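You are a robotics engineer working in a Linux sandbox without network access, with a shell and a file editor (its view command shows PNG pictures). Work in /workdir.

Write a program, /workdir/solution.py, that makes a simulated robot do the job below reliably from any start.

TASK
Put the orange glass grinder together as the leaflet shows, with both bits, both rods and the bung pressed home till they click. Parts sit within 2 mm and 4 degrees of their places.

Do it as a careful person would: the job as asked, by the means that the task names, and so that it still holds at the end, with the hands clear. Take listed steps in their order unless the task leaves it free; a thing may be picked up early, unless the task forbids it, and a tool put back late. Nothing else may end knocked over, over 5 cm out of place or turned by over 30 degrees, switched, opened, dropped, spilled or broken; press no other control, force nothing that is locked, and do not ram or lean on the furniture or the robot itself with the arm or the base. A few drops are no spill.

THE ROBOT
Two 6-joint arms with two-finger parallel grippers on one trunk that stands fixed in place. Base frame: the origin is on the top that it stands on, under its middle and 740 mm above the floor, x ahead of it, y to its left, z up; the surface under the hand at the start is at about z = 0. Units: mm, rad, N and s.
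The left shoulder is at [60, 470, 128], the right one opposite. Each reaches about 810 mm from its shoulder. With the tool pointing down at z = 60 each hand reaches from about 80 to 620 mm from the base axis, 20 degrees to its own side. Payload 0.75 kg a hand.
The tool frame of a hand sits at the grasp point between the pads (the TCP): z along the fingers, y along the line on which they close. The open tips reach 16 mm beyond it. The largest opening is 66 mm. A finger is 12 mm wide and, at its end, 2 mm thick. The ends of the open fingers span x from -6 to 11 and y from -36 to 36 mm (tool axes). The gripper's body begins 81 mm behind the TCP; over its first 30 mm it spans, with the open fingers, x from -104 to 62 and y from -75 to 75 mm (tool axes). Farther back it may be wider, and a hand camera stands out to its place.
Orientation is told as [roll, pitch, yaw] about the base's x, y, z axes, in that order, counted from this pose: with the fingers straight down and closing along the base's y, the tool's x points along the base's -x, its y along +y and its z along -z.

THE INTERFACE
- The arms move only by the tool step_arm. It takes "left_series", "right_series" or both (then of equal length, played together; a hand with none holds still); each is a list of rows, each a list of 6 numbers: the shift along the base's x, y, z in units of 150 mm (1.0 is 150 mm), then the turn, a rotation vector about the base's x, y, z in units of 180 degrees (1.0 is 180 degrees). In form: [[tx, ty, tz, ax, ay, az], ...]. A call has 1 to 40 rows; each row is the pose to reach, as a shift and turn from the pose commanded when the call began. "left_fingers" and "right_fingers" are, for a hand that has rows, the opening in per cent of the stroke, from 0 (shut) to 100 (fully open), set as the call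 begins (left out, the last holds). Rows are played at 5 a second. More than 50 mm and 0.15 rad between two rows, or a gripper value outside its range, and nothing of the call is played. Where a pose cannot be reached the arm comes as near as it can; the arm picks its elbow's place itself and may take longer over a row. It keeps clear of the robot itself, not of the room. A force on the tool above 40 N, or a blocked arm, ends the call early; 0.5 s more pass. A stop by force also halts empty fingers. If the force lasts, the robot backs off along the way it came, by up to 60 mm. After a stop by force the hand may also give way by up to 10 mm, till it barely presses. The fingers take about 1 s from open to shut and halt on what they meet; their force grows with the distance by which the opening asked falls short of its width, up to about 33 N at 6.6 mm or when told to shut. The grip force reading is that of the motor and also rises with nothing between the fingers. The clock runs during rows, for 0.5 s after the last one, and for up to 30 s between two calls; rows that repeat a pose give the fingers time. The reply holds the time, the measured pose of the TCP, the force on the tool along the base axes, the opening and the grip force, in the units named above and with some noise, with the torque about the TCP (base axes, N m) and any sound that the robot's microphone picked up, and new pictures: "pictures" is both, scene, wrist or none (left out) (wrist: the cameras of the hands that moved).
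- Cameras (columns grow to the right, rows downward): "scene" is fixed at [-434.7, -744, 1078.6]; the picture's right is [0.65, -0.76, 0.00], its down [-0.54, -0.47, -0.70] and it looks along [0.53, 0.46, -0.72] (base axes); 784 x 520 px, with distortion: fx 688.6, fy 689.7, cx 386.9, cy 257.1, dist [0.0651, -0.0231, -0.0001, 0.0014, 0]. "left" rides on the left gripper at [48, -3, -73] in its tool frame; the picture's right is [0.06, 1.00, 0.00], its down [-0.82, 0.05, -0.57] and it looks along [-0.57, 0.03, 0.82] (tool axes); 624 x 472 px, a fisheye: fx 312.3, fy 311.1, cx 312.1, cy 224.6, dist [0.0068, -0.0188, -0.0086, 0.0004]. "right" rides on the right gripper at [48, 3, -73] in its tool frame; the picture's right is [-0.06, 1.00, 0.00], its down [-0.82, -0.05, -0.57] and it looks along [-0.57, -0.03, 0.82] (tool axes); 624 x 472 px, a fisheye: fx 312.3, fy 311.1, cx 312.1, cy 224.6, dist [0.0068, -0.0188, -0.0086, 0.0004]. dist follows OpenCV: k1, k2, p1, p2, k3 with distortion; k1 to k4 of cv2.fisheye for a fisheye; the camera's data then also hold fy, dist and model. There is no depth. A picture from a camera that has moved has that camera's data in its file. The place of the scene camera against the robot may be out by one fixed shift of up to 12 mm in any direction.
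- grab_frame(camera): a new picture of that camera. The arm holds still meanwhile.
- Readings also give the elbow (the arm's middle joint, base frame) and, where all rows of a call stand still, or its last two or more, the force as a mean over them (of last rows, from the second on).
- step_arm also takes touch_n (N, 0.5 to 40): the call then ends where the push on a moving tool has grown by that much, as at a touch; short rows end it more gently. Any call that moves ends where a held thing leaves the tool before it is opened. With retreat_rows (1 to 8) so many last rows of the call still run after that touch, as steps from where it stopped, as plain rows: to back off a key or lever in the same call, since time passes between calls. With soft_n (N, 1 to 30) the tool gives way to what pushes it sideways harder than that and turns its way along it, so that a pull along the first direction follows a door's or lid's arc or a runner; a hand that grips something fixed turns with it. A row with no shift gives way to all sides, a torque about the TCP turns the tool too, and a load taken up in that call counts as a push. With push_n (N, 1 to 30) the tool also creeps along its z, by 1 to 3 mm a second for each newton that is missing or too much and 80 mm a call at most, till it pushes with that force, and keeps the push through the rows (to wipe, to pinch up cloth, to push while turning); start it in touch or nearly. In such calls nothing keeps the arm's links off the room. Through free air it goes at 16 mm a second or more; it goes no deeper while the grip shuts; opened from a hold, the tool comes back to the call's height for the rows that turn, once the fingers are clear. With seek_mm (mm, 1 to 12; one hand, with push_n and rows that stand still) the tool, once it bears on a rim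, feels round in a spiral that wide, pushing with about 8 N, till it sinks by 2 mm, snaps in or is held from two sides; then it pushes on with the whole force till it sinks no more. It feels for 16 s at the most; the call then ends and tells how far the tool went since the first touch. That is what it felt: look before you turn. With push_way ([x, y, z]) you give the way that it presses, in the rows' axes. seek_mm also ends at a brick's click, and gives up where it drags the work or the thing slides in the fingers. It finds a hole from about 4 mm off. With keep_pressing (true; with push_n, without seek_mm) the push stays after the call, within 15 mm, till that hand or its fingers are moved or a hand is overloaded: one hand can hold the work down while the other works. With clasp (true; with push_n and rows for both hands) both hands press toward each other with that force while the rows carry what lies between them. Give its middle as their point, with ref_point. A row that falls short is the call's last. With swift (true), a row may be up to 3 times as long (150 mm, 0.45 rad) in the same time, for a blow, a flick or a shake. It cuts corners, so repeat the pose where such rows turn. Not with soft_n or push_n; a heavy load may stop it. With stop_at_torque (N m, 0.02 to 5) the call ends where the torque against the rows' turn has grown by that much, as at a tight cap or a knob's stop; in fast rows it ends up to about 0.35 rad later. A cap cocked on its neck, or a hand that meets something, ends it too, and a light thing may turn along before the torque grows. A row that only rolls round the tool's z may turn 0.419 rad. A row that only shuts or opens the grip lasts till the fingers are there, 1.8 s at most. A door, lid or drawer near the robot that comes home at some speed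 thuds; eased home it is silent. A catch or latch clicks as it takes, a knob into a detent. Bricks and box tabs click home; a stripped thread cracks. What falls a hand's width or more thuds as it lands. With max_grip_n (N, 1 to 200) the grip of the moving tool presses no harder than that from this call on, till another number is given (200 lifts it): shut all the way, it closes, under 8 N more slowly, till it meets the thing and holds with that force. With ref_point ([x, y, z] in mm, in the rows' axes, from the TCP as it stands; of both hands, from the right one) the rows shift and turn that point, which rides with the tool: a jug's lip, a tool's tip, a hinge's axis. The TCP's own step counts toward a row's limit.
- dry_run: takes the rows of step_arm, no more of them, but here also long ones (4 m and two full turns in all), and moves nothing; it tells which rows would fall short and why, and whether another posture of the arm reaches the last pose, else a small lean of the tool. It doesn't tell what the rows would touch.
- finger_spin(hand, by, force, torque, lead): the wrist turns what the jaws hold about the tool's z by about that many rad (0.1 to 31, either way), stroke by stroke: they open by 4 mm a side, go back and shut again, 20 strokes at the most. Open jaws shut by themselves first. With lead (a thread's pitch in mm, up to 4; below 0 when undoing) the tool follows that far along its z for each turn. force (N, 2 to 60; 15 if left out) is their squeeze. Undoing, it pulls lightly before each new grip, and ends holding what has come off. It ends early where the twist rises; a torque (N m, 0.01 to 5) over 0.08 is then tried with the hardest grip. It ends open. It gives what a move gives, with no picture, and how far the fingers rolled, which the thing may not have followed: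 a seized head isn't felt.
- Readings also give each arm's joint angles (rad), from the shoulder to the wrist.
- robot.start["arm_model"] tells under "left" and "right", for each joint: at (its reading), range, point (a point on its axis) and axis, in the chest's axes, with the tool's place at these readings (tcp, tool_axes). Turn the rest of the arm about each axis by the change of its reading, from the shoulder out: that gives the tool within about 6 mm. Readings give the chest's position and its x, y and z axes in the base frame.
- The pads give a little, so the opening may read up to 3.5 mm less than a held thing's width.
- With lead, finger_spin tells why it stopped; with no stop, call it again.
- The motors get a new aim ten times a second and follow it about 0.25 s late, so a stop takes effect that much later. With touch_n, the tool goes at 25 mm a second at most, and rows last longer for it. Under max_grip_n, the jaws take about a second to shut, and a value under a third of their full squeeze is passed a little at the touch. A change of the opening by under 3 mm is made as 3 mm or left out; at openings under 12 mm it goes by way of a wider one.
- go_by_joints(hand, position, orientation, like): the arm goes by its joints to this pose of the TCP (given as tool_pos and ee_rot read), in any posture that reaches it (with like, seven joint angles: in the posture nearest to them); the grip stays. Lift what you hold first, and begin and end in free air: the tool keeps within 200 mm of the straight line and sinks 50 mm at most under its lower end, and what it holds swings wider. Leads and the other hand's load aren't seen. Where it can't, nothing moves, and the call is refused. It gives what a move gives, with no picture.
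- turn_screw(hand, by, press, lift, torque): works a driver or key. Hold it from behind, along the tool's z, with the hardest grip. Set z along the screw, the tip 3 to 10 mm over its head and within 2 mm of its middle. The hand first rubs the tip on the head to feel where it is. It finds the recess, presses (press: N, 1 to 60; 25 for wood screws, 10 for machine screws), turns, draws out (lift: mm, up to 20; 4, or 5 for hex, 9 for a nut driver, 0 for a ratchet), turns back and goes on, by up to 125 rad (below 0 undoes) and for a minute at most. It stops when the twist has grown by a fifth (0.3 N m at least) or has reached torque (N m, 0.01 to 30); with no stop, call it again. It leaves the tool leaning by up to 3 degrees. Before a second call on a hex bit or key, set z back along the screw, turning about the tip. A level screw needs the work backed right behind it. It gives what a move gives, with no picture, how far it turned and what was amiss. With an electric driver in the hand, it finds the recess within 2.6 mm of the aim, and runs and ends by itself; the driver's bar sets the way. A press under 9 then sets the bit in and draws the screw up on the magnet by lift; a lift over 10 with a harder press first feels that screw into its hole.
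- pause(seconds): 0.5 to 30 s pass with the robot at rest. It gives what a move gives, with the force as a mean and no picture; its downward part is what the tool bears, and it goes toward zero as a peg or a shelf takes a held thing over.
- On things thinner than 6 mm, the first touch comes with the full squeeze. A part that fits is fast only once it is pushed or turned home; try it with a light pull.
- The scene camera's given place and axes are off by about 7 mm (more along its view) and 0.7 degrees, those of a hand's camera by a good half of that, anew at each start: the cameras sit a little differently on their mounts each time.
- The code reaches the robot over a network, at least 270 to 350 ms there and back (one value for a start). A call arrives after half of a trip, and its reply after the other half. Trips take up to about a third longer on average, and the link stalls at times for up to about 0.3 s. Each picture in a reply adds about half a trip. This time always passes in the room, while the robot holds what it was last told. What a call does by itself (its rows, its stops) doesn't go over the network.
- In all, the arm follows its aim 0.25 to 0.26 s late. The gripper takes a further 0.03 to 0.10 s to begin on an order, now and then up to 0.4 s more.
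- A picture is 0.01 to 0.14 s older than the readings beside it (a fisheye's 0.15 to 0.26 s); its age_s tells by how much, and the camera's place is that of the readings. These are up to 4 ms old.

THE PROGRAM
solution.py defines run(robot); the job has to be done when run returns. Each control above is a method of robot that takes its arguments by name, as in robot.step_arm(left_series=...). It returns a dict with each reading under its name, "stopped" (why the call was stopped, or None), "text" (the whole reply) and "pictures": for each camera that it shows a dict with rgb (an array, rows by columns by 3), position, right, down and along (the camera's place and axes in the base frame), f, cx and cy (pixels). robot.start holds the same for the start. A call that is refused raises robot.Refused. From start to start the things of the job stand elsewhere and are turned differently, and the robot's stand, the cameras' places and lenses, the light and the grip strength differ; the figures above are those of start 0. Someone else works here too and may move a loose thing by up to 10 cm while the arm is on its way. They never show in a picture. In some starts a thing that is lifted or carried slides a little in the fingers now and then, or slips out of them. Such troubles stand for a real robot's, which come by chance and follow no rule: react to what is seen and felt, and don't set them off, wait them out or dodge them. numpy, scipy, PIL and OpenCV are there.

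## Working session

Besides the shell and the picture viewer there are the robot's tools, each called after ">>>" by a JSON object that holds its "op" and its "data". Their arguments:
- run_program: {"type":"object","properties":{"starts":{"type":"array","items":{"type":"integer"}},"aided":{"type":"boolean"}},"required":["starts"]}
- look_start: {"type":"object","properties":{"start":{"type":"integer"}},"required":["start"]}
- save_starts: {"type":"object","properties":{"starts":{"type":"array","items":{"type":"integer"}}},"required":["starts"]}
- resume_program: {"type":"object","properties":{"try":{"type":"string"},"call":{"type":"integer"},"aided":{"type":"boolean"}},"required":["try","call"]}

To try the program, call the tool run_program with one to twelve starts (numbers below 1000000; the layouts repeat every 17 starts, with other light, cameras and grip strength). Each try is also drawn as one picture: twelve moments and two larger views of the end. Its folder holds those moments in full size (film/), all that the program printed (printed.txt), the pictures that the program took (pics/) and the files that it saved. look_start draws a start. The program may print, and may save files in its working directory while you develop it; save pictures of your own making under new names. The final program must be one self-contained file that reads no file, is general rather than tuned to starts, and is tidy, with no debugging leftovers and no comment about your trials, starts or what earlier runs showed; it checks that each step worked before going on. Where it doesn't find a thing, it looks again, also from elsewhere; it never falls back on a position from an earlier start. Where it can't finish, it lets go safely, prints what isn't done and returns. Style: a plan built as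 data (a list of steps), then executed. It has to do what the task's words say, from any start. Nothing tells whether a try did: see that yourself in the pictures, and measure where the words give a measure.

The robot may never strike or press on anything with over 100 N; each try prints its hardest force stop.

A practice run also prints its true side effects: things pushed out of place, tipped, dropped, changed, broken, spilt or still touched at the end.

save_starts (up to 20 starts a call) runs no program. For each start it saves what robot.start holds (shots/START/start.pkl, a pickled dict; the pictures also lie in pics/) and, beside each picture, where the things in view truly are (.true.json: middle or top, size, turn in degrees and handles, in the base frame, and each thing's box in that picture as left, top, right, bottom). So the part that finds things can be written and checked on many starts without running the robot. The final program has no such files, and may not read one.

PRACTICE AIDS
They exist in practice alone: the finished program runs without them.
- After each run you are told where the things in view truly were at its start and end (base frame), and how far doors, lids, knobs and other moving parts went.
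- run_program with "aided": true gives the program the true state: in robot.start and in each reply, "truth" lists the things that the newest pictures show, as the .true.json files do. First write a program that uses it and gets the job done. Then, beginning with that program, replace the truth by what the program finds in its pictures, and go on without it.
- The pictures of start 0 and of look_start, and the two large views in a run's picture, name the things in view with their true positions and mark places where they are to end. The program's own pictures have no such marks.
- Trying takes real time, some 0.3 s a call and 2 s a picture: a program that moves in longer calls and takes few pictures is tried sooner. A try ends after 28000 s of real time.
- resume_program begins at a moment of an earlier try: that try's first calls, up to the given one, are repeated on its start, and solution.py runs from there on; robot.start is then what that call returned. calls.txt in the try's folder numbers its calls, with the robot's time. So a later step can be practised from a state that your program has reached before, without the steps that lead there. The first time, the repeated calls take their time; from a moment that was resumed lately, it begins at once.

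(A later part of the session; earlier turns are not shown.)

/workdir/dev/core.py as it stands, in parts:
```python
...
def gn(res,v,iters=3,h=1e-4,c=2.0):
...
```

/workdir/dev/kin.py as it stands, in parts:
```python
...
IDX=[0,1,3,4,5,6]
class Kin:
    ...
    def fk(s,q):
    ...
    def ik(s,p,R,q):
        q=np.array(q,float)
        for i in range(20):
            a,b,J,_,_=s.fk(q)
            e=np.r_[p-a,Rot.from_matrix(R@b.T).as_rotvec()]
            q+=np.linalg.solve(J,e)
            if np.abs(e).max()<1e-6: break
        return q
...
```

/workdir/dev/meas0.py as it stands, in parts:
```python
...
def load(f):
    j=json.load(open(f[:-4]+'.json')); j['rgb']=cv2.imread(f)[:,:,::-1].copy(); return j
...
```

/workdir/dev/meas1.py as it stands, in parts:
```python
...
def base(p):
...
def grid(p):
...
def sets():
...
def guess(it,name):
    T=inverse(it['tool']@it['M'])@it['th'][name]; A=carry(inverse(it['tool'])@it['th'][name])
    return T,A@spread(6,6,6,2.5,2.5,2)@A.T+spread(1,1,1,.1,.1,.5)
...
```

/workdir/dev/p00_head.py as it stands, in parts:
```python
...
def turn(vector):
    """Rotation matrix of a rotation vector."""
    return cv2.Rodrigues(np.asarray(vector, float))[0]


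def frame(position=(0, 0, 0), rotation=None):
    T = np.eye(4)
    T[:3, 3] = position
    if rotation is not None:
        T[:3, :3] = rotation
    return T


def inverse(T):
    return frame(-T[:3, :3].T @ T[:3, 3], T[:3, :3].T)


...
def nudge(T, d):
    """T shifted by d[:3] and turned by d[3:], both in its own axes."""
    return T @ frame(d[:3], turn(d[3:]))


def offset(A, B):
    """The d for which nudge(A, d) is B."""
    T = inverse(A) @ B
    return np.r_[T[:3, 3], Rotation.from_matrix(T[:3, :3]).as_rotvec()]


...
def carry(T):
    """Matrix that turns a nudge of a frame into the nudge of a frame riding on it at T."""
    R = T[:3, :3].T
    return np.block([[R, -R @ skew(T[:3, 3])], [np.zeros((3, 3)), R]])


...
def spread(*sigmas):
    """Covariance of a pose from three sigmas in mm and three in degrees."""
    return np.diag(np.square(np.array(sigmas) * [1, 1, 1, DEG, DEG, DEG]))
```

View /workdir/tmp/a.png

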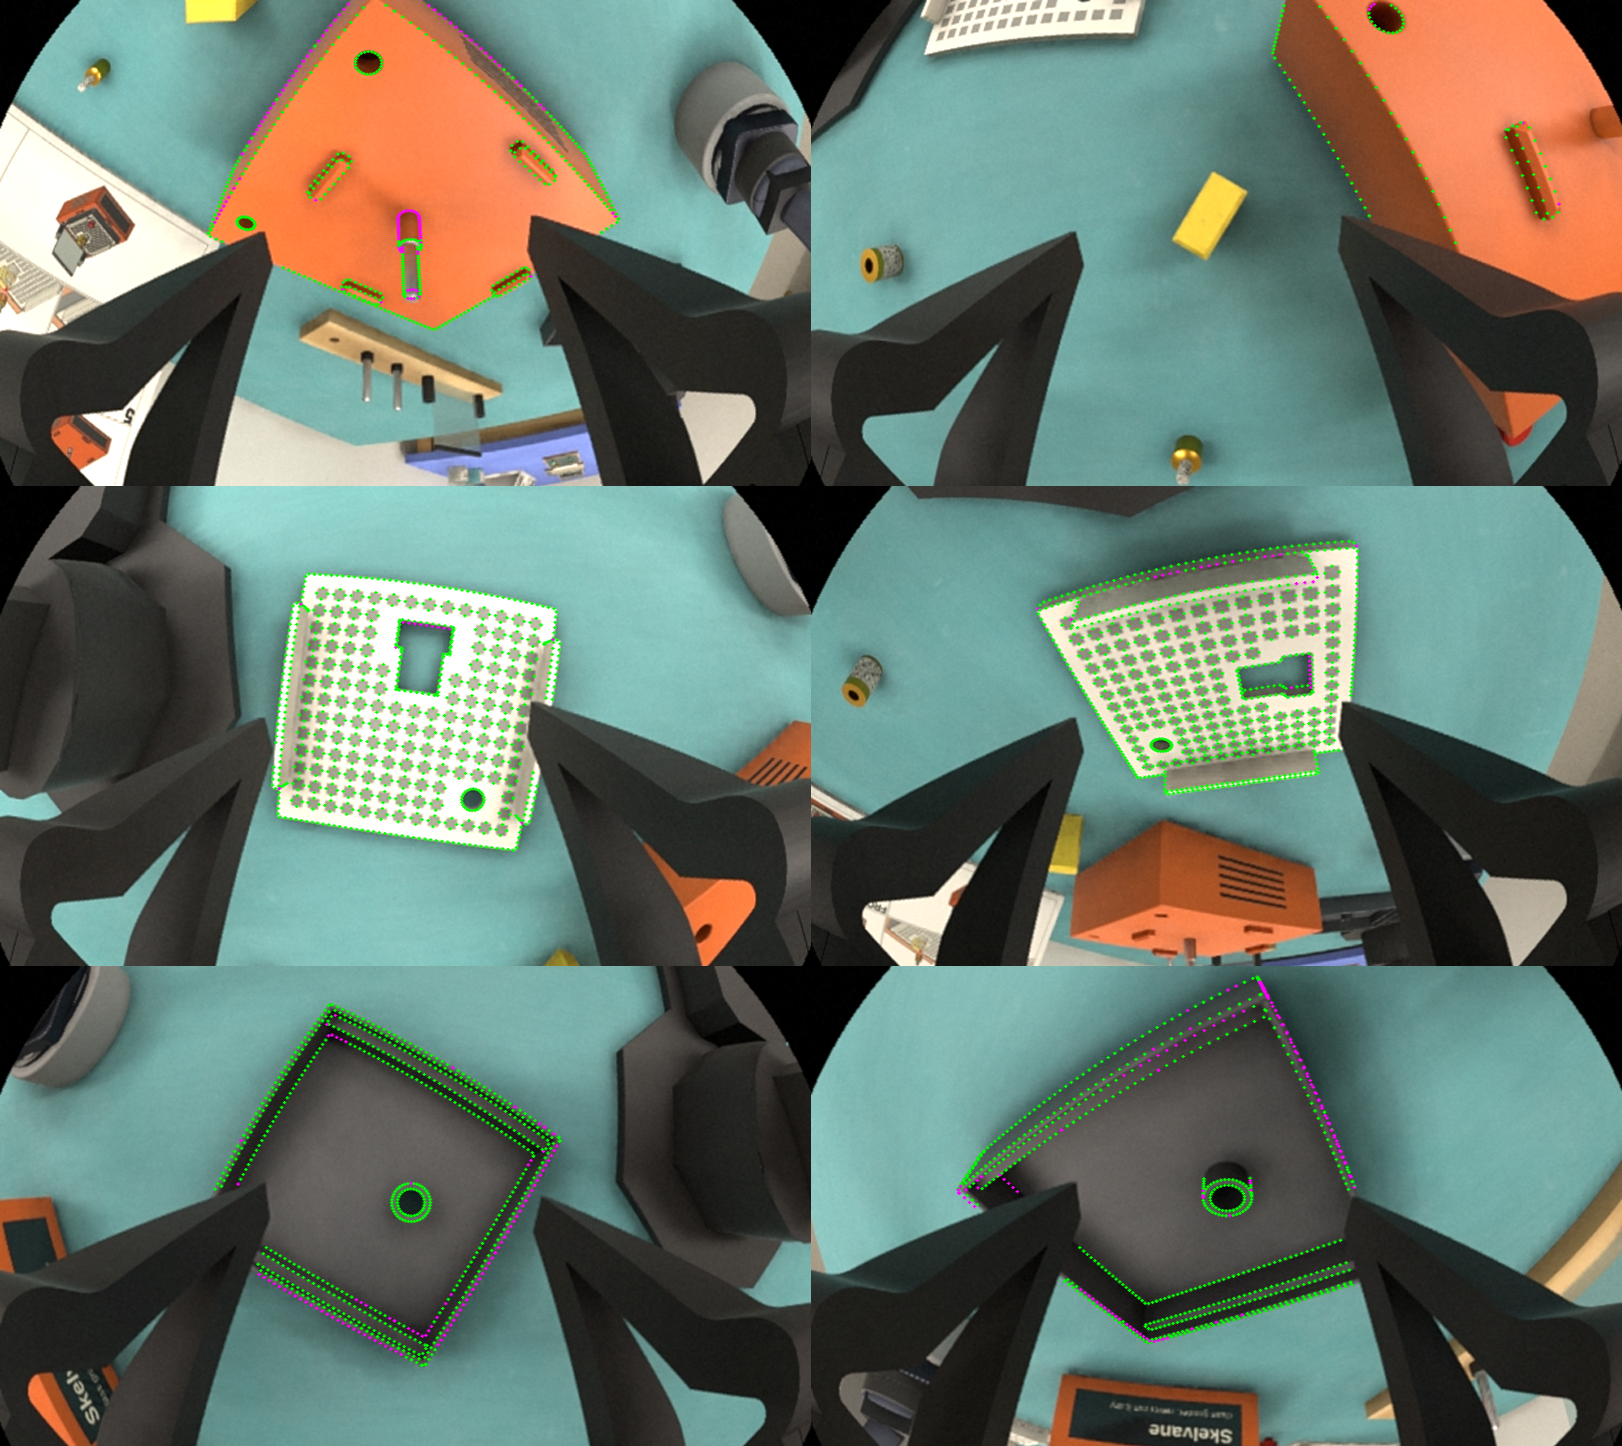

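```bash
cd /workdir/dev; cat > kcal.py <<'EOF'
from meas1 import *
from kin import Kin,IDX
Pb=dict(z0=8.25,l0=69.1,l1=75.9,cy=-15,ll=14.9,lh=5.8,hx=60.26,hy=78.2,hr=5.4,sy=5.09,r1=5.9,h1=21.35,r2=3.95,top=128)
Pg=dict(t=6.3,y0=9.57,y1=30.47,y2=44.54,w1=10.4,w2=13.4,f0=59.74,f1=63.02,fl=44.9,ft=22.07,hx=36.04,hy=-40.07,hr=5.74,pitch=9.02,half=2.94,ox=0,oy=0)
if not os.path.exists('kobs.pkl'):
    obs=[]
    for it in sets():
        for name,S,dz in(('base',base(Pb),-2),('grid',grid(Pg),.9)):
            T,C=guess(it,name); C*=2
            if np.linalg.norm(T[:3,3])>420: continue
            f=Fit(it['pic'],S,T,C,up=T[:3,2])
            if f.score>(.45 if name=='base' else .65) and f.support>60:
                obs.append(dict(st=it['st'],h=it['h'],name=name,T=f.pose,info=f.info,r={k:v for k,v in it['r'].items() if k not in('pictures','truth')},M=it['M'],W=it['th'][name]@frame([0,0,dz]),tool=it['tool'],cam=it['pic'].read,tag=it['tag']))
    pickle.dump(obs,open('kobs.pkl','wb'))
obs=pickle.load(open('kobs.pkl','rb'))
def grav(K,q):
    p,R,J,P,A=K.fk(q)
    masses=[(2,.8,P[1]+(P[2]-P[1])*.65),(4,.85,P[2]+(P[4]-P[2])*.55),(6,.9,p+R@[-8,0,-125])]
    return np.array([sum(np.cross(c-P[j],[0,0,-9.81*m])@A[j] for n,m,c in masses if j<n) for j in range(6)])/1000
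for st in(1,2,13):
  S=pickle.load(open(f'../shots/{st}/start.pkl','rb'))
  for h in('right','left'):
    ob=[o for o in obs if o['st']==st and o['h']==h and o['tag'] not in('fing75','fing50','fing30','fing12','fing0')]
    if len(ob)<5: continue
    K=Kin(S['arm_model'][h],S['chest position'])
    for o in ob:
        o['q']=np.array(o['r'][h+'_joint angles'])[IDX]; o['g']=grav(K,o['q']); p,R,o['J'],_,_=K.fk(o['q']); o['fk']=frame(p,R)
    for mode in('off','sag','sag+geo'):
      for src in('fk','tool','cam'):
        if mode!='sag' and src!='fk': continue
        def errs(v):
            out=[]
            for o in ob:
                dq=v[:6]+(v[6:12]*o['g'] if mode!='off' else 0)
                p,R,_,_,_=K.fk(o['q']+dq); T=frame(p,R)
                if src=='tool': T=T@inverse(o['fk'])@o['tool']
                if src=='cam': T=T@inverse(o['fk'])@o['cam']@inverse(np.mean([inverse(x['fk'])@x['cam'] for x in ob],0))
                if mode=='sag+geo': T=nudge(frame(K.pt[1]),v[24:30])@frame(-K.pt[1])@T
                W=nudge(o['W'],[*v[18:20],0,0,0,v[20]] if o['name']=='base' else [*v[21:23],0,0,0,v[23]])
                Tm=W@inverse(o['T'])@inverse(nudge(o['M'],v[12:18]))
                d=offset(T,Tm); A=carry(inverse(W)@T); C=A@np.linalg.inv(o['info'])@A.T+spread(.4,.4,.4,.08,.08,.08)
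                out.append((d,np.linalg.cholesky(np.linalg.inv(C)).T@d,T))
            return out
        sig=np.r_[[.05]*6,[.01,.01,.01,.05,.05,.05],[.7,.7,.7,.005,.005,.005],[.4,.4,.006]*2,[3,3,3,.01,.01,.01]]
        v,r,C=gn(lambda v: np.concatenate([e[1] for e in errs(v)]+[v/sig]),np.zeros(30),3,1e-6,c=3)
        E=np.array([e[0] for e in errs(v)])*[1,1,1,57.3,57.3,57.3]
        print(st,h,len(ob),mode,src,'rms',np.sqrt((E**2).mean(0)),'chi',r.std().round(2),'off',v[:6]*57.3,'comp',v[6:12]*1000)
      if mode=='sag+geo': print('  mount',v[12:18]*[1,1,1,57,57,57],'geo',v[24:]*[1,1,1,57,57,57])
      if mode=='sag' and st==13:
        for o,e in zip(ob,errs(v)):
            T=e[2]; w=np.r_[T[:3,:3]@e[0][:3],T[:3,:3]@e[0][3:]]
            print('    ',o['name'],o['q'],e[0]*[1,1,1,57,57,57],np.linalg.solve(o['J'],w)*1000)
EOF
export OMP_NUM_THREADS=1; time python3 kcal.py
```

```text
1 right 10 off fk rms [0.59 0.49 1.22 0.17 0.16 0.08] chi 0.78 off [ 0.44 -0.23 -0.35 -0.74 -0.14  2.46] comp [0. 0. 0. 0. 0. 0.]
1 right 10 sag fk rms [0.55 0.41 1.14 0.16 0.17 0.07] chi 0.75 off [ 0.41 -0.16  0.03 -0.68 -0.12  2.42] comp [ 0.   -0.16 -1.94  5.53  3.86 -0.77]
1 right 10 sag tool rms [0.46 0.28 1.15 0.16 0.18 0.04] chi 0.68 off [ 0.42 -0.08  0.54 -0.68 -0.17  2.45] comp [ 0.   -0.36 -4.15  4.12  3.59 -0.17]
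1 right 10 sag cam rms [0.46 0.37 1.17 0.16 0.19 0.04] chi 0.69 off [ 0.32 -0.02  0.14 -0.72 -0.18  2.48] comp [ 0.   -0.39 -2.52  7.44  2.93 -0.26]
1 right 10 sag+geo fk rms [0.52 0.36 1.15 0.17 0.17 0.07] chi 0.7 off [ 0.22 -0.15 -0.3  -0.76 -0.05  2.42] comp [ 0.   -0.29 -1.05 -1.4   1.87 -0.89]
  mount [ 0.12 -0.15 -0.71  0.15  0.12  0.09] geo [-1.9   0.19 -1.01 -0.05  0.06  0.01]
2 right 29 off fk rms [0.68 0.6  1.36 0.25 0.2  0.13] chi 1.43 off [ 1.64  0.48 -0.29 -3.05 -0.85  0.22] comp [0. 0. 0. 0. 0. 0.]
2 right 29 sag fk rms [0.67 0.6  1.36 0.25 0.2  0.11] chi 1.41 off [ 1.64  0.46 -0.37 -3.05 -0.92  0.26] comp [  0.     0.06   0.59  -5.74  -4.08 -54.82]
2 right 29 sag tool rms [0.64 0.55 1.34 0.25 0.19 0.1 ] chi 1.38 off [ 1.63  0.49  0.18 -3.06 -0.91  0.27] comp [  0.     0.04  -1.94  -6.3   -1.14 -43.71]
2 right 29 sag cam rms [0.68 0.63 1.35 0.25 0.2  0.1 ] chi 1.4 off [ 1.68  0.47  0.1  -3.09 -0.94  0.23] comp [  0.     0.08  -1.64  -4.91   1.5  -26.83]
2 right 29 sag+geo fk rms [0.61 0.59 1.28 0.2  0.13 0.1 ] chi 0.92 off [ 0.85  0.47  0.42 -2.69 -0.94  0.19] comp [  0.     0.16  -2.16   0.03  -3.96 -33.27]
  mount [ 0.06 -0.2  -1.36 -0.04  0.05  0.03] geo [-3.91  3.65  0.2   0.01 -0.52  0.03]
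2 left 22 off fk rms [0.77 0.42 1.29 0.1  0.16 0.08] chi 1.06 off [-0.61 -0.28  0.1   1.81 -0.01 -2.69] comp [0. 0. 0. 0. 0. 0.]
2 left 22 sag fk rms [0.74 0.39 1.15 0.11 0.16 0.08] chi 0.93 off [-0.64 -0.85 -0.56  1.82 -0.06 -2.77] comp [  0.     0.96   3.6   -2.76  -8.73 -10.88]
2 left 22 sag tool rms [0.74 0.4  1.19 0.09 0.17 0.09] chi 0.84 off [-0.64 -0.72  0.11  1.8  -0.12 -2.78] comp [ 0.    0.72  0.8  -0.2  -3.83 -3.08]
2 left 22 sag cam rms [0.69 0.37 1.17 0.1  0.17 0.07] chi 0.83 off [-0.71 -0.82  0.07  1.74 -0.12 -2.8 ] comp [ 0.    0.74  1.56  1.04 -5.73 -7.49]
2 left 22 sag+geo fk rms [0.74 0.35 1.17 0.11 0.15 0.07] chi 0.84 off [-0.78 -0.03 -0.31  2.01 -0.33 -2.74] comp [ 0.    0.87  3.05  5.73 -6.21 -8.13]
  mount [ 0.31 -0.53 -0.61  0.01 -0.09 -0.1 ] geo [-1.41  0.6   3.26 -0.56 -0.37  0.03]
13 right 28 off fk rms [0.85 0.87 1.86 0.53 0.26 0.18] chi 2.76 off [ 1.54 -0.56  0.01 -4.77 -0.1  -2.31] comp [0. 0. 0. 0. 0. 0.]
13 right 28 sag fk rms [0.91 0.9  1.96 0.5  0.22 0.19] chi 2.58 off [ 1.55  0.38  1.2  -4.72 -0.19 -2.37] comp [  0.    -1.28  -6.46  -5.02  -5.22 -75.93]
13 right 28 sag tool rms [0.95 0.86 2.04 0.51 0.21 0.19] chi 2.58 off [ 1.58  0.48  1.85 -4.71 -0.21 -2.26] comp [  0.    -1.49  -9.38  -7.49  -2.14 -87.03]
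13 right 28 sag cam rms [0.93 0.88 1.92 0.41 0.22 0.2 ] chi 2.28 off [ 1.63  0.56  3.78 -4.66 -0.27 -2.35] comp [  0.    -1.47 -17.97  -7.13   8.21 -72.9 ]
     grid [ 0.29 -0.58  2.36 -0.    1.38  0.29] [ 0.87  0.26  0.57  0.48 -0.37 -0.03] [12.77 -6.09  5.72 -9.58 -4.15 13.81]
     base [ 1.39  0.68  0.73 -0.    1.75  1.38] [-0.5   0.67 -0.78  0.1   0.16 -0.13] [ -1.32   8.82 -18.53   2.23  12.17  -3.03]
     base [1.31 0.87 0.27 0.15 2.04 1.37] [ 0.08 -0.82 -0.02 -0.02  0.27  0.27] [ -2.02 -29.28  58.4    3.   -28.21   0.25]
     grid [1.31 0.87 0.27 0.15 2.04 1.37] [-0.85 -0.28  2.08 -0.1   0.28  0.52] [ -3.39 -51.65 110.67   1.33 -59.15  -1.56]
     base [1.34 0.65 0.82 0.03 1.71 0.31] [-0.63 -0.3   0.04 -0.19  0.17 -0.05] [-2.31  5.35 -9.27  3.87  6.11 -2.34]
     base [ 1.48  0.07  1.69 -0.22  0.99  0.5 ] [-0.11 -0.95 -0.48 -0.39 -0.04 -0.18] [ -5.47  -3.36   2.29   9.72  -3.19 -13.99]
     base [ 1.6  -0.12  2.08 -0.73  0.6   1.04] [-2.01 -0.35 -1.86 -0.69 -0.1  -0.01] [ -7.07  -7.93  -1.3   24.    -8.11 -29.05]
     base [ 1.32  0.63  0.79  0.03  1.72 -0.76] [-0.15 -0.49 -0.25 -0.36  0.03 -0.08] [ -1.89   8.83 -16.33   3.97  12.7   -2.09]
     base [ 1.29  0.81  0.43  0.02  1.9  -1.67] [ 0.29 -0.69 -0.56 -0.24 -0.25  0.11] [ -1.65  24.43 -48.65   4.08  28.88   2.23]
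     base [ 1.29  0.89  0.28  0.02  1.99 -1.67] [ 0.02  1.35 -0.04 -0.1  -0.33  0.22] [ -2.39 -31.06  61.35   5.78 -28.06   3.55]
     base [ 1.29  0.94  0.21  0.02  2.04 -1.65] [ 0.62  0.62 -6.08  1.16 -0.09  0.15] [  -2.16 -252.1   483.99    1.82 -252.     -4.54]
     grid [ 1.29  0.94  0.21  0.02  2.04 -1.65] [ 1.48 -0.17 -2.33  0.92 -0.22  0.53] [  -4.55 -267.83  529.35    3.46 -277.62    0.13]
     base [1.24 0.24 1.49 0.27 1.15 0.82] [-0.03 -0.37  0.01  0.03  0.22 -0.15] [-1.75  1.4  -1.79  2.75  4.25 -5.18]
     grid [1.24 0.24 1.49 0.27 1.15 0.82] [ 1.41 -0.82 -1.61 -0.64 -0.26 -0.16] [ -1.5  -13.72  18.49   6.95 -14.71  -8.95]
     base [ 1.4   0.79  0.47 -0.04  1.87  2.08] [ 0.4   1.11 -1.39  0.19 -0.04  0.07] [ -0.29  25.44 -53.14   0.54  30.86   0.4 ]
     grid [ 1.4   0.79  0.47 -0.04  1.87  2.08] [-0.24  2.24  3.44  0.58 -0.01  0.2 ] [ -4.66  30.68 -46.9    4.5   24.9    0.21]
     base [ 1.56  0.61  0.93 -0.33  1.52  2.78] [ 0.29  1.31 -1.04  0.21 -0.19 -0.07] [ -1.72   8.2  -19.78   2.3   15.1   -6.41]
     grid [ 1.56  0.61  0.93 -0.33  1.52  2.78] [-0.07  1.39  1.84  0.28 -0.17  0.16] [ -4.84   7.56 -10.4    3.81   5.58  -2.48]
     base [ 1.49  0.85  0.27 -0.19  1.93  2.64] [-1.67 -0.79  1.15  0.43 -0.43  0.22] [ -1.91 -10.1   23.66   4.09  -3.58   6.57]
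     base [1.38 0.72 0.67 0.02 1.77 1.39] [-0.42  0.55 -0.6   0.12  0.19 -0.09] [ -1.45   9.52 -19.32   2.77  12.86  -2.07]
     grid [1.38 0.72 0.67 0.02 1.77 1.39] [-1.39  1.38  1.54  0.13  0.26  0.22] [ -3.54  13.94 -20.25   4.06   9.34   1.5 ]
     grid [ 1.13 -0.2   1.93  0.01  1.41  1.12] [-1.21  0.16 -0.06 -0.03  0.05 -0.03] [-4.    2.4  -2.84  1.11  0.52 -4.76]
     base [ 0.98 -0.25  2.01  0.02  1.4  -0.07] [ 1.35 -0.77 -3.68  0.08  0.24 -0.2 ] [-1.27 -3.51 -9.35 -2.13 17.12 -3.84]
     grid [ 0.98 -0.25  2.01  0.02  1.4  -0.07] [ 0.09 -0.23  0.55 -0.03 -0.07 -0.08] [-1.47 -0.59  2.38  0.7  -2.85 -3.2 ]
     grid [ 1.01  0.12  1.63 -0.    1.73 -0.04] [-1.28 -0.34 -0.29 -0.03  0.2  -0.02] [-0.61  6.76 -7.73  0.02  4.59 -0.62]
     base [ 0.9  -0.14  1.92  0.    1.38 -1.2 ] [ 0.57  1.32 -3.09 -0.06  0.46 -0.03] [ 5.06 -4.55 -5.76 -7.53 13.58  6.27]
     grid [ 0.9  -0.14  1.92  0.    1.38 -1.2 ] [ 0.22 -0.57  0.76 -0.24  0.08 -0.13] [-1.27  5.01 -2.74 -0.19  2.3  -3.11]
     grid [ 0.71 -0.57  2.3   0.3   1.21  0.08] [ 1.64 -0.2   1.63  0.22 -0.13 -0.1 ] [ 5.73 -5.15  9.26 -4.76 -7.77  4.1 ]
13 right 28 sag+geo fk rms [0.63 0.76 2.01 0.48 0.19 0.11] chi 2.25 off [ 1.57 -0.71 -0.03 -5.31 -0.11 -2.17] comp [  0.    -0.2   -0.48  -5.6   -5.22 -48.87]
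  mount [-0.19 -0.29 -1.17 -0.06  0.04 -0.02] geo [-1.55  4.35 -0.02 -0.29  0.84  0.06]
13 left 18 off fk rms [0.75 0.66 1.54 0.12 0.13 0.08] chi 1.28 off [-0.22 -0.16  0.2  -1.61  1.67  1.31] comp [0. 0. 0. 0. 0. 0.]
13 left 18 sag fk rms [0.73 0.66 1.52 0.12 0.12 0.09] chi 1.23 off [-0.17 -0.04 -0.63 -1.6   1.68  1.36] comp [ 0.   -0.03  3.11 -6.7  -3.81 42.9 ]
13 left 18 sag tool rms [0.71 0.75 1.55 0.13 0.11 0.09] chi 1.28 off [-0.17 -0.17 -0.21 -1.62  1.6   1.3 ] comp [ 0.    0.03  1.93 -3.79 -3.81 25.42]
13 left 18 sag cam rms [0.71 0.71 1.57 0.12 0.11 0.09] chi 1.22 off [-0.24 -0.11 -0.37 -1.59  1.69  1.35] comp [ 0.    0.11  2.19 -3.93 -6.68  6.26]
     base [ 1.35  0.25  1.42 -0.01  1.48  1.35] [-0.05  0.   -0.51 -0.02 -0.04  0.03] [ 0.27  0.11 -1.87 -0.74  2.04 -0.17]
     base [1.14 0.39 1.   0.33 1.88 1.22] [-0.79 -1.02 -0.48 -0.21  0.22 -0.18] [ -1.73   9.84 -15.08   2.95  10.06   4.2 ]
     base [1.3  0.23 1.48 0.02 1.47 0.26] [ 0.43  0.13 -0.23 -0.03 -0.13 -0.12] [ 0.57 -3.    3.35 -1.2  -2.42  2.77]
     grid [1.3  0.23 1.48 0.02 1.47 0.26] [-2.01  0.08  3.57  0.17 -0.07 -0.06] [ -2.74   6.04   3.77   2.4  -11.75  -2.14]
     base [ 1.47 -0.27  2.07 -0.22  0.94  0.5 ] [0.04 0.32 0.17 0.12 0.   0.03] [-2.64 -0.75  1.21  3.52 -2.   -4.85]
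     base [ 1.65 -0.49  2.41 -0.72  0.66  1.05] [-0.45  0.34  0.36  0.23  0.14 -0.02] [ -7.56  -0.23  -1.32  12.2   -5.79 -15.08]
     base [ 1.26  0.2   1.49  0.02  1.46 -0.82] [ 0.34 -0.29 -0.17 -0.1  -0.12  0.  ] [-0.21 -3.33  3.99  0.29 -3.28 -0.35]
     grid [ 1.26  0.2   1.49  0.02  1.46 -0.82] [-1.87  1.2   3.83 -0.04 -0.16  0.09] [  0.49   6.77   3.71   1.49 -12.91  -1.53]
     base [ 1.23  0.26  1.36  0.01  1.53 -1.74] [ 0.13  0.23 -0.2   0.02 -0.02  0.03] [-0.33  1.24 -2.43  0.28  1.69 -0.78]
     grid [ 1.23  0.26  1.36  0.01  1.53 -1.74] [ 0.03  1.32  3.09 -0.09 -0.14  0.13] [-1.01  3.96  4.74  2.66 -9.85 -3.37]
     base [ 1.26  0.8   0.54 -0.06  2.18 -1.72] [ 0.03  0.25 -0.24  0.17 -0.07 -0.02] [ -0.38   8.21 -15.08   0.69   9.92   0.06]
     grid [ 1.26  0.8   0.54 -0.06  2.18 -1.72] [-0.13  1.77  2.35 -0.13 -0.19  0.11] [ -1.09  -2.74  14.34   4.3  -13.48   0.13]
     base [ 0.87  0.48  1.18  0.46  1.86 -1.07] [-0.15 -0.5   0.7  -0.11 -0.08 -0.17] [ 0.97 -4.    7.09  0.19 -5.62  2.48]
     base [ 1.15 -0.1   1.88  0.29  1.1   0.7 ] [ 0.62  0.24  0.07 -0.02 -0.03  0.06] [ 1.34 -1.84  2.4  -0.95 -1.04  0.44]
     base [ 1.35  0.28  1.36 -0.03  1.5   2.04] [ 0.06 -0.14 -0.33 -0.01 -0.05  0.06] [ 0.28  0.89 -2.4  -0.6   2.08 -0.86]
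     base [ 1.55  0.21  1.53 -0.34  1.32  2.83] [-0.14 -0.99  0.02 -0.22  0.14  0.12] [-4.3  -0.26 -1.71  5.17 -0.69 -8.06]
     base [ 1.35  0.42  0.9  -0.    1.8   2.58] [ 0.14 -0.14 -0.4   0.01  0.03  0.  ] [-0.1   0.89 -2.8   0.06  1.31 -0.15]
     base [1.34 0.29 1.4  0.02 1.5  1.34] [-0.05  0.07 -0.27 -0.05  0.04  0.  ] [-0.34  0.44 -1.54  0.44  2.1  -0.33]
13 left 18 sag+geo fk rms [0.61 0.35 1.59 0.11 0.13 0.05] chi 0.8 off [ 0.26 -0.56 -0.18 -1.71  1.4   1.31] comp [ 0.    0.51  3.65  1.71 -0.25 14.71]
  mount [ 0.54 -0.12 -1.46 -0.07 -0.13 -0.21] geo [ 5.74 -2.16  2.93  0.02  0.13 -0.01]
real	0m25.123s
user	0m24.868s
sys	0m0.420s
```

```bash
cd /workdir/dev; cat > kcal2.py <<'EOF'
from core import *
from kin import Kin,IDX
obs=pickle.load(open('kobs.pkl','rb'))
def chain(K,q,E):
    T=np.eye(4)
    for i in range(6):
        T=T@frame(K.pt[i])@frame(E[i,:3],turn(E[i,3:]))@frame(rotation=turn(K.ax[i]*(q[i]-K.q0[i])))@frame(-K.pt[i])
    return T@frame(K.p,K.R)
for st in(2,13):
  S=pickle.load(open(f'../shots/{st}/start.pkl','rb'))
  for h in('right','left'):
    ob=[o for o in obs if o['st']==st and o['h']==h and o['tag'] not in('fing75','fing50','fing30','fing12','fing0')]
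    K=Kin(S['arm_model'][h],S['chest position'])
    qz=np.array([0,0,np.pi/2,0,0,0]); K.p,K.R,_,K.pt,K.ax=K.fk(qz); K.q0=qz
    for o in ob:
        o['q']=np.array(o['r'][h+'_joint angles'])[IDX]; o['q']=K.ik(o['tool'][:3,3],o['tool'][:3,:3],o['q'])
    for mode in('off','harm','geo','both'):
        def errs(v):
            out=[]
            for o in ob:
                q=o['q']; dq=v[:6]+v[6:12]*(np.sin(q)-np.sin(ob[1]['q']))+v[26:32]*(np.cos(q)-np.cos(ob[1]['q']))
                T=chain(K,q+dq,v[32:68].reshape(6,6))
                W=nudge(o['W'],[*v[18:20],v[24],0,0,v[20]] if o['name']=='base' else [*v[21:23],v[25],0,0,v[23]])
                Tm=W@inverse(o['T'])@inverse(nudge(o['M'],v[12:18]))
                d=offset(T,Tm); A=carry(inverse(W)@T); C=A@np.linalg.inv(o['info'])@A.T+spread(.3,.3,.3,.06,.06,.06)
                out.append((d,np.linalg.cholesky(np.linalg.inv(C)).T@d,T))
            return out
        hm=.02 if mode in('harm','both') else 1e-6; ge=1 if mode in('geo','both') else 1e-5
        sig=np.r_[[.05]*6,[hm]*6,[.7,.7,.7,.005,.005,.005],[.4,.4,.006]*2,3,3,[hm]*6,ge*np.tile([2,2,2,.02,.02,.02],6)]
        v,r,C=gn(lambda v: np.concatenate([e[1] for e in errs(v)]+[v/sig]),np.zeros(68),3,1e-6,c=3)
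        E=np.array([e[0] for e in errs(v)])*[1,1,1,57.3,57.3,57.3]
        print(st,h,len(ob),mode,'rms',np.sqrt((E**2).mean(0)),'chi',r.std().round(2),'off',v[:6]*57.3,'z',v[24:26],'mount',v[12:15])
        if mode=='harm': print('    ',v[6:12]*57,v[26:32]*57)
        if mode=='geo': print(v[32:68].reshape(6,6)*[1,1,1,57,57,57])
EOF
export OMP_NUM_THREADS=1; time python3 kcal2.py
```

```text
2 right 29 off rms [0.62 0.47 1.04 0.25 0.2  0.11] chi 1.35 off [ 1.62  0.66 -0.3  -3.02 -0.94  0.22] z [-1.95 -0.3 ] mount [ 0.12 -0.75 -1.05]
2 right 29 harm rms [0.63 0.43 1.05 0.24 0.18 0.1 ] chi 1.27 off [ 1.63  0.7  -0.36 -3.04 -0.9   0.27] z [-1.67  0.1 ] mount [ 0.16 -0.61 -1.03]
     [-0.18  0.16  0.05  0.26 -0.47  0.02] [-0.19  0.33 -0.1  -0.12 -0.02 -0.01]
2 right 29 geo rms [0.51 0.37 0.9  0.21 0.13 0.09] chi 0.63 off [ 0.68  0.7  -0.16 -2.09 -0.86  0.15] z [-1.62  0.3 ] mount [ 0.02 -0.92 -0.55]
[[-3.9   1.5   0.57  0.02 -0.59  0.11]
 [-0.12 -0.06  0.6   0.06  0.11  0.11]
 [ 0.13 -0.06  0.27  0.01 -0.03 -0.03]
 [ 0.34 -0.06 -0.11 -0.32 -0.15 -0.04]
 [ 0.34  0.23 -0.25 -0.32 -0.14  0.03]
 [ 0.18  0.23  0.49  0.02  0.16  0.03]]
2 right 29 both rms [0.51 0.35 0.88 0.18 0.11 0.09] chi 0.54 off [ 0.66  0.67 -0.2  -2.09 -0.73  0.18] z [-1.54  0.42] mount [ 0.1  -0.75 -0.56]
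2 left 22 off rms [0.7  0.33 0.54 0.08 0.17 0.09] chi 0.69 off [-0.65 -0.18  0.23  1.82 -0.27 -2.83] z [-2.23 -0.06] mount [ 0.48 -0.29 -1.15]
2 left 22 harm rms [0.69 0.31 0.49 0.07 0.17 0.09] chi 0.6 off [-0.64 -0.39  0.54  1.81 -0.39 -2.81] z [-2.17 -0.18] mount [ 0.41 -0.41 -0.83]
     [-0.16 -0.08  0.34  0.04 -0.78  0.02] [-0.23 -0.47  0.22 -0.55 -0.04 -0.  ]
2 left 22 geo rms [0.69 0.3  0.5  0.08 0.16 0.08] chi 0.58 off [-0.7  -0.06  0.49  1.43 -0.29 -2.37] z [-2.29 -0.28] mount [ 0.45 -0.71 -0.47]
[[-2.25  1.2   1.12  0.01 -0.1   0.11]
 [-0.23 -0.04  1.12 -0.03 -0.01  0.11]
 [-0.03 -0.04  0.09  0.12  0.08 -0.04]
 [ 0.01 -0.04 -0.5  -0.22 -0.5  -0.08]
 [ 0.01 -0.03  0.57 -0.22 -0.05 -0.02]
 [-0.04 -0.03  0.28  0.35  0.12 -0.09]]
2 left 22 both rms [0.68 0.29 0.48 0.06 0.17 0.08] chi 0.55 off [-0.55 -0.24  0.68  1.36 -0.26 -2.43] z [-2.2  -0.19] mount [ 0.42 -0.67 -0.51]
13 right 28 off rms [0.77 0.85 1.89 0.56 0.23 0.18] chi 2.81 off [ 1.61 -0.2  -0.17 -4.8  -0.18 -2.31] z [-3.18  0.18] mount [ 0.03 -0.8   0.17]
13 right 28 harm rms [0.72 0.73 1.98 0.49 0.2  0.18] chi 2.57 off [ 1.6   0.34 -0.78 -4.65 -0.13 -2.04] z [-4.83 -1.51] mount [ 0.13 -0.85 -0.22]
     [ 0.42  0.04 -0.26  0.08  1.22 -0.03] [ 0.54  0.01 -0.48  0.39 -0.21 -0.14]
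13 right 28 geo rms [0.61 0.68 1.89 0.52 0.16 0.11] chi 2.48 off [ 1.13 -0.66 -0.87 -4.43 -0.13 -2.08] z [-0.38  2.05] mount [-0.12 -0.79 -0.48]
[[-1.55  1.92 -0.71 -0.38  0.73  0.18]
 [ 0.5   1.2  -0.72  0.41 -0.1   0.18]
 [ 0.25  1.2   1.21 -0.03 -0.14 -0.03]
 [ 0.4   1.2   0.9  -0.57  0.93 -0.09]
 [ 0.38  0.19 -1.43 -0.57 -0.02  0.03]
 [-0.29  0.2  -0.1  -0.32 -0.08  0.  ]]
13 right 28 both rms [0.61 0.66 1.91 0.49 0.16 0.13] chi 2.4 off [ 1.23 -0.46 -1.33 -4.39 -0.09 -2.05] z [-0.31  2.25] mount [-0.13 -0.81 -0.63]
13 left 18 off rms [0.49 0.38 0.54 0.1  0.1  0.07] chi 1.17 off [-0.33 -0.21  0.61 -1.6   1.27  1.41] z [-3.18 -0.59] mount [ 0.39  0.1  -1.7 ]
13 left 18 harm rms [0.54 0.37 0.5  0.11 0.11 0.08] chi 0.89 off [-0.05  0.22  0.08 -1.63  1.33  1.33] z [-4.35 -1.68] mount [ 0.5   0.02 -1.61]
     [ 1.29 -0.05  0.03 -0.06  0.64 -0.05] [ 0.85 -0.17 -0.3  -0.05 -0.23  0.04]
13 left 18 geo rms [0.43 0.32 0.44 0.09 0.1  0.05] chi 0.54 off [ 0.28 -0.43  0.31 -1.33  1.26  0.96] z [-1.5   1.33] mount [ 0.43 -0.62 -0.57]
[[ 3.88 -0.89  0.07  0.2   0.3  -0.04]
 [ 0.47  0.43  0.09  0.18 -0.07 -0.04]
 [ 0.18  0.43  1.3  -0.02  0.05  0.27]
 [ 0.41  0.42  0.12  0.21  0.19 -0.12]
 [ 0.4  -0.29 -0.48  0.21  0.2   0.11]
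 [-0.92 -0.29 -0.48 -0.15 -0.09 -0.15]]
13 left 18 both rms [0.41 0.33 0.49 0.1  0.09 0.04] chi 0.49 off [ 0.29 -0.33  0.34 -1.38  1.35  1.05] z [-1.34  1.38] mount [ 0.42 -0.57 -0.59]
real	0m19.610s
user	0m19.558s
sys	0m0.036s
```

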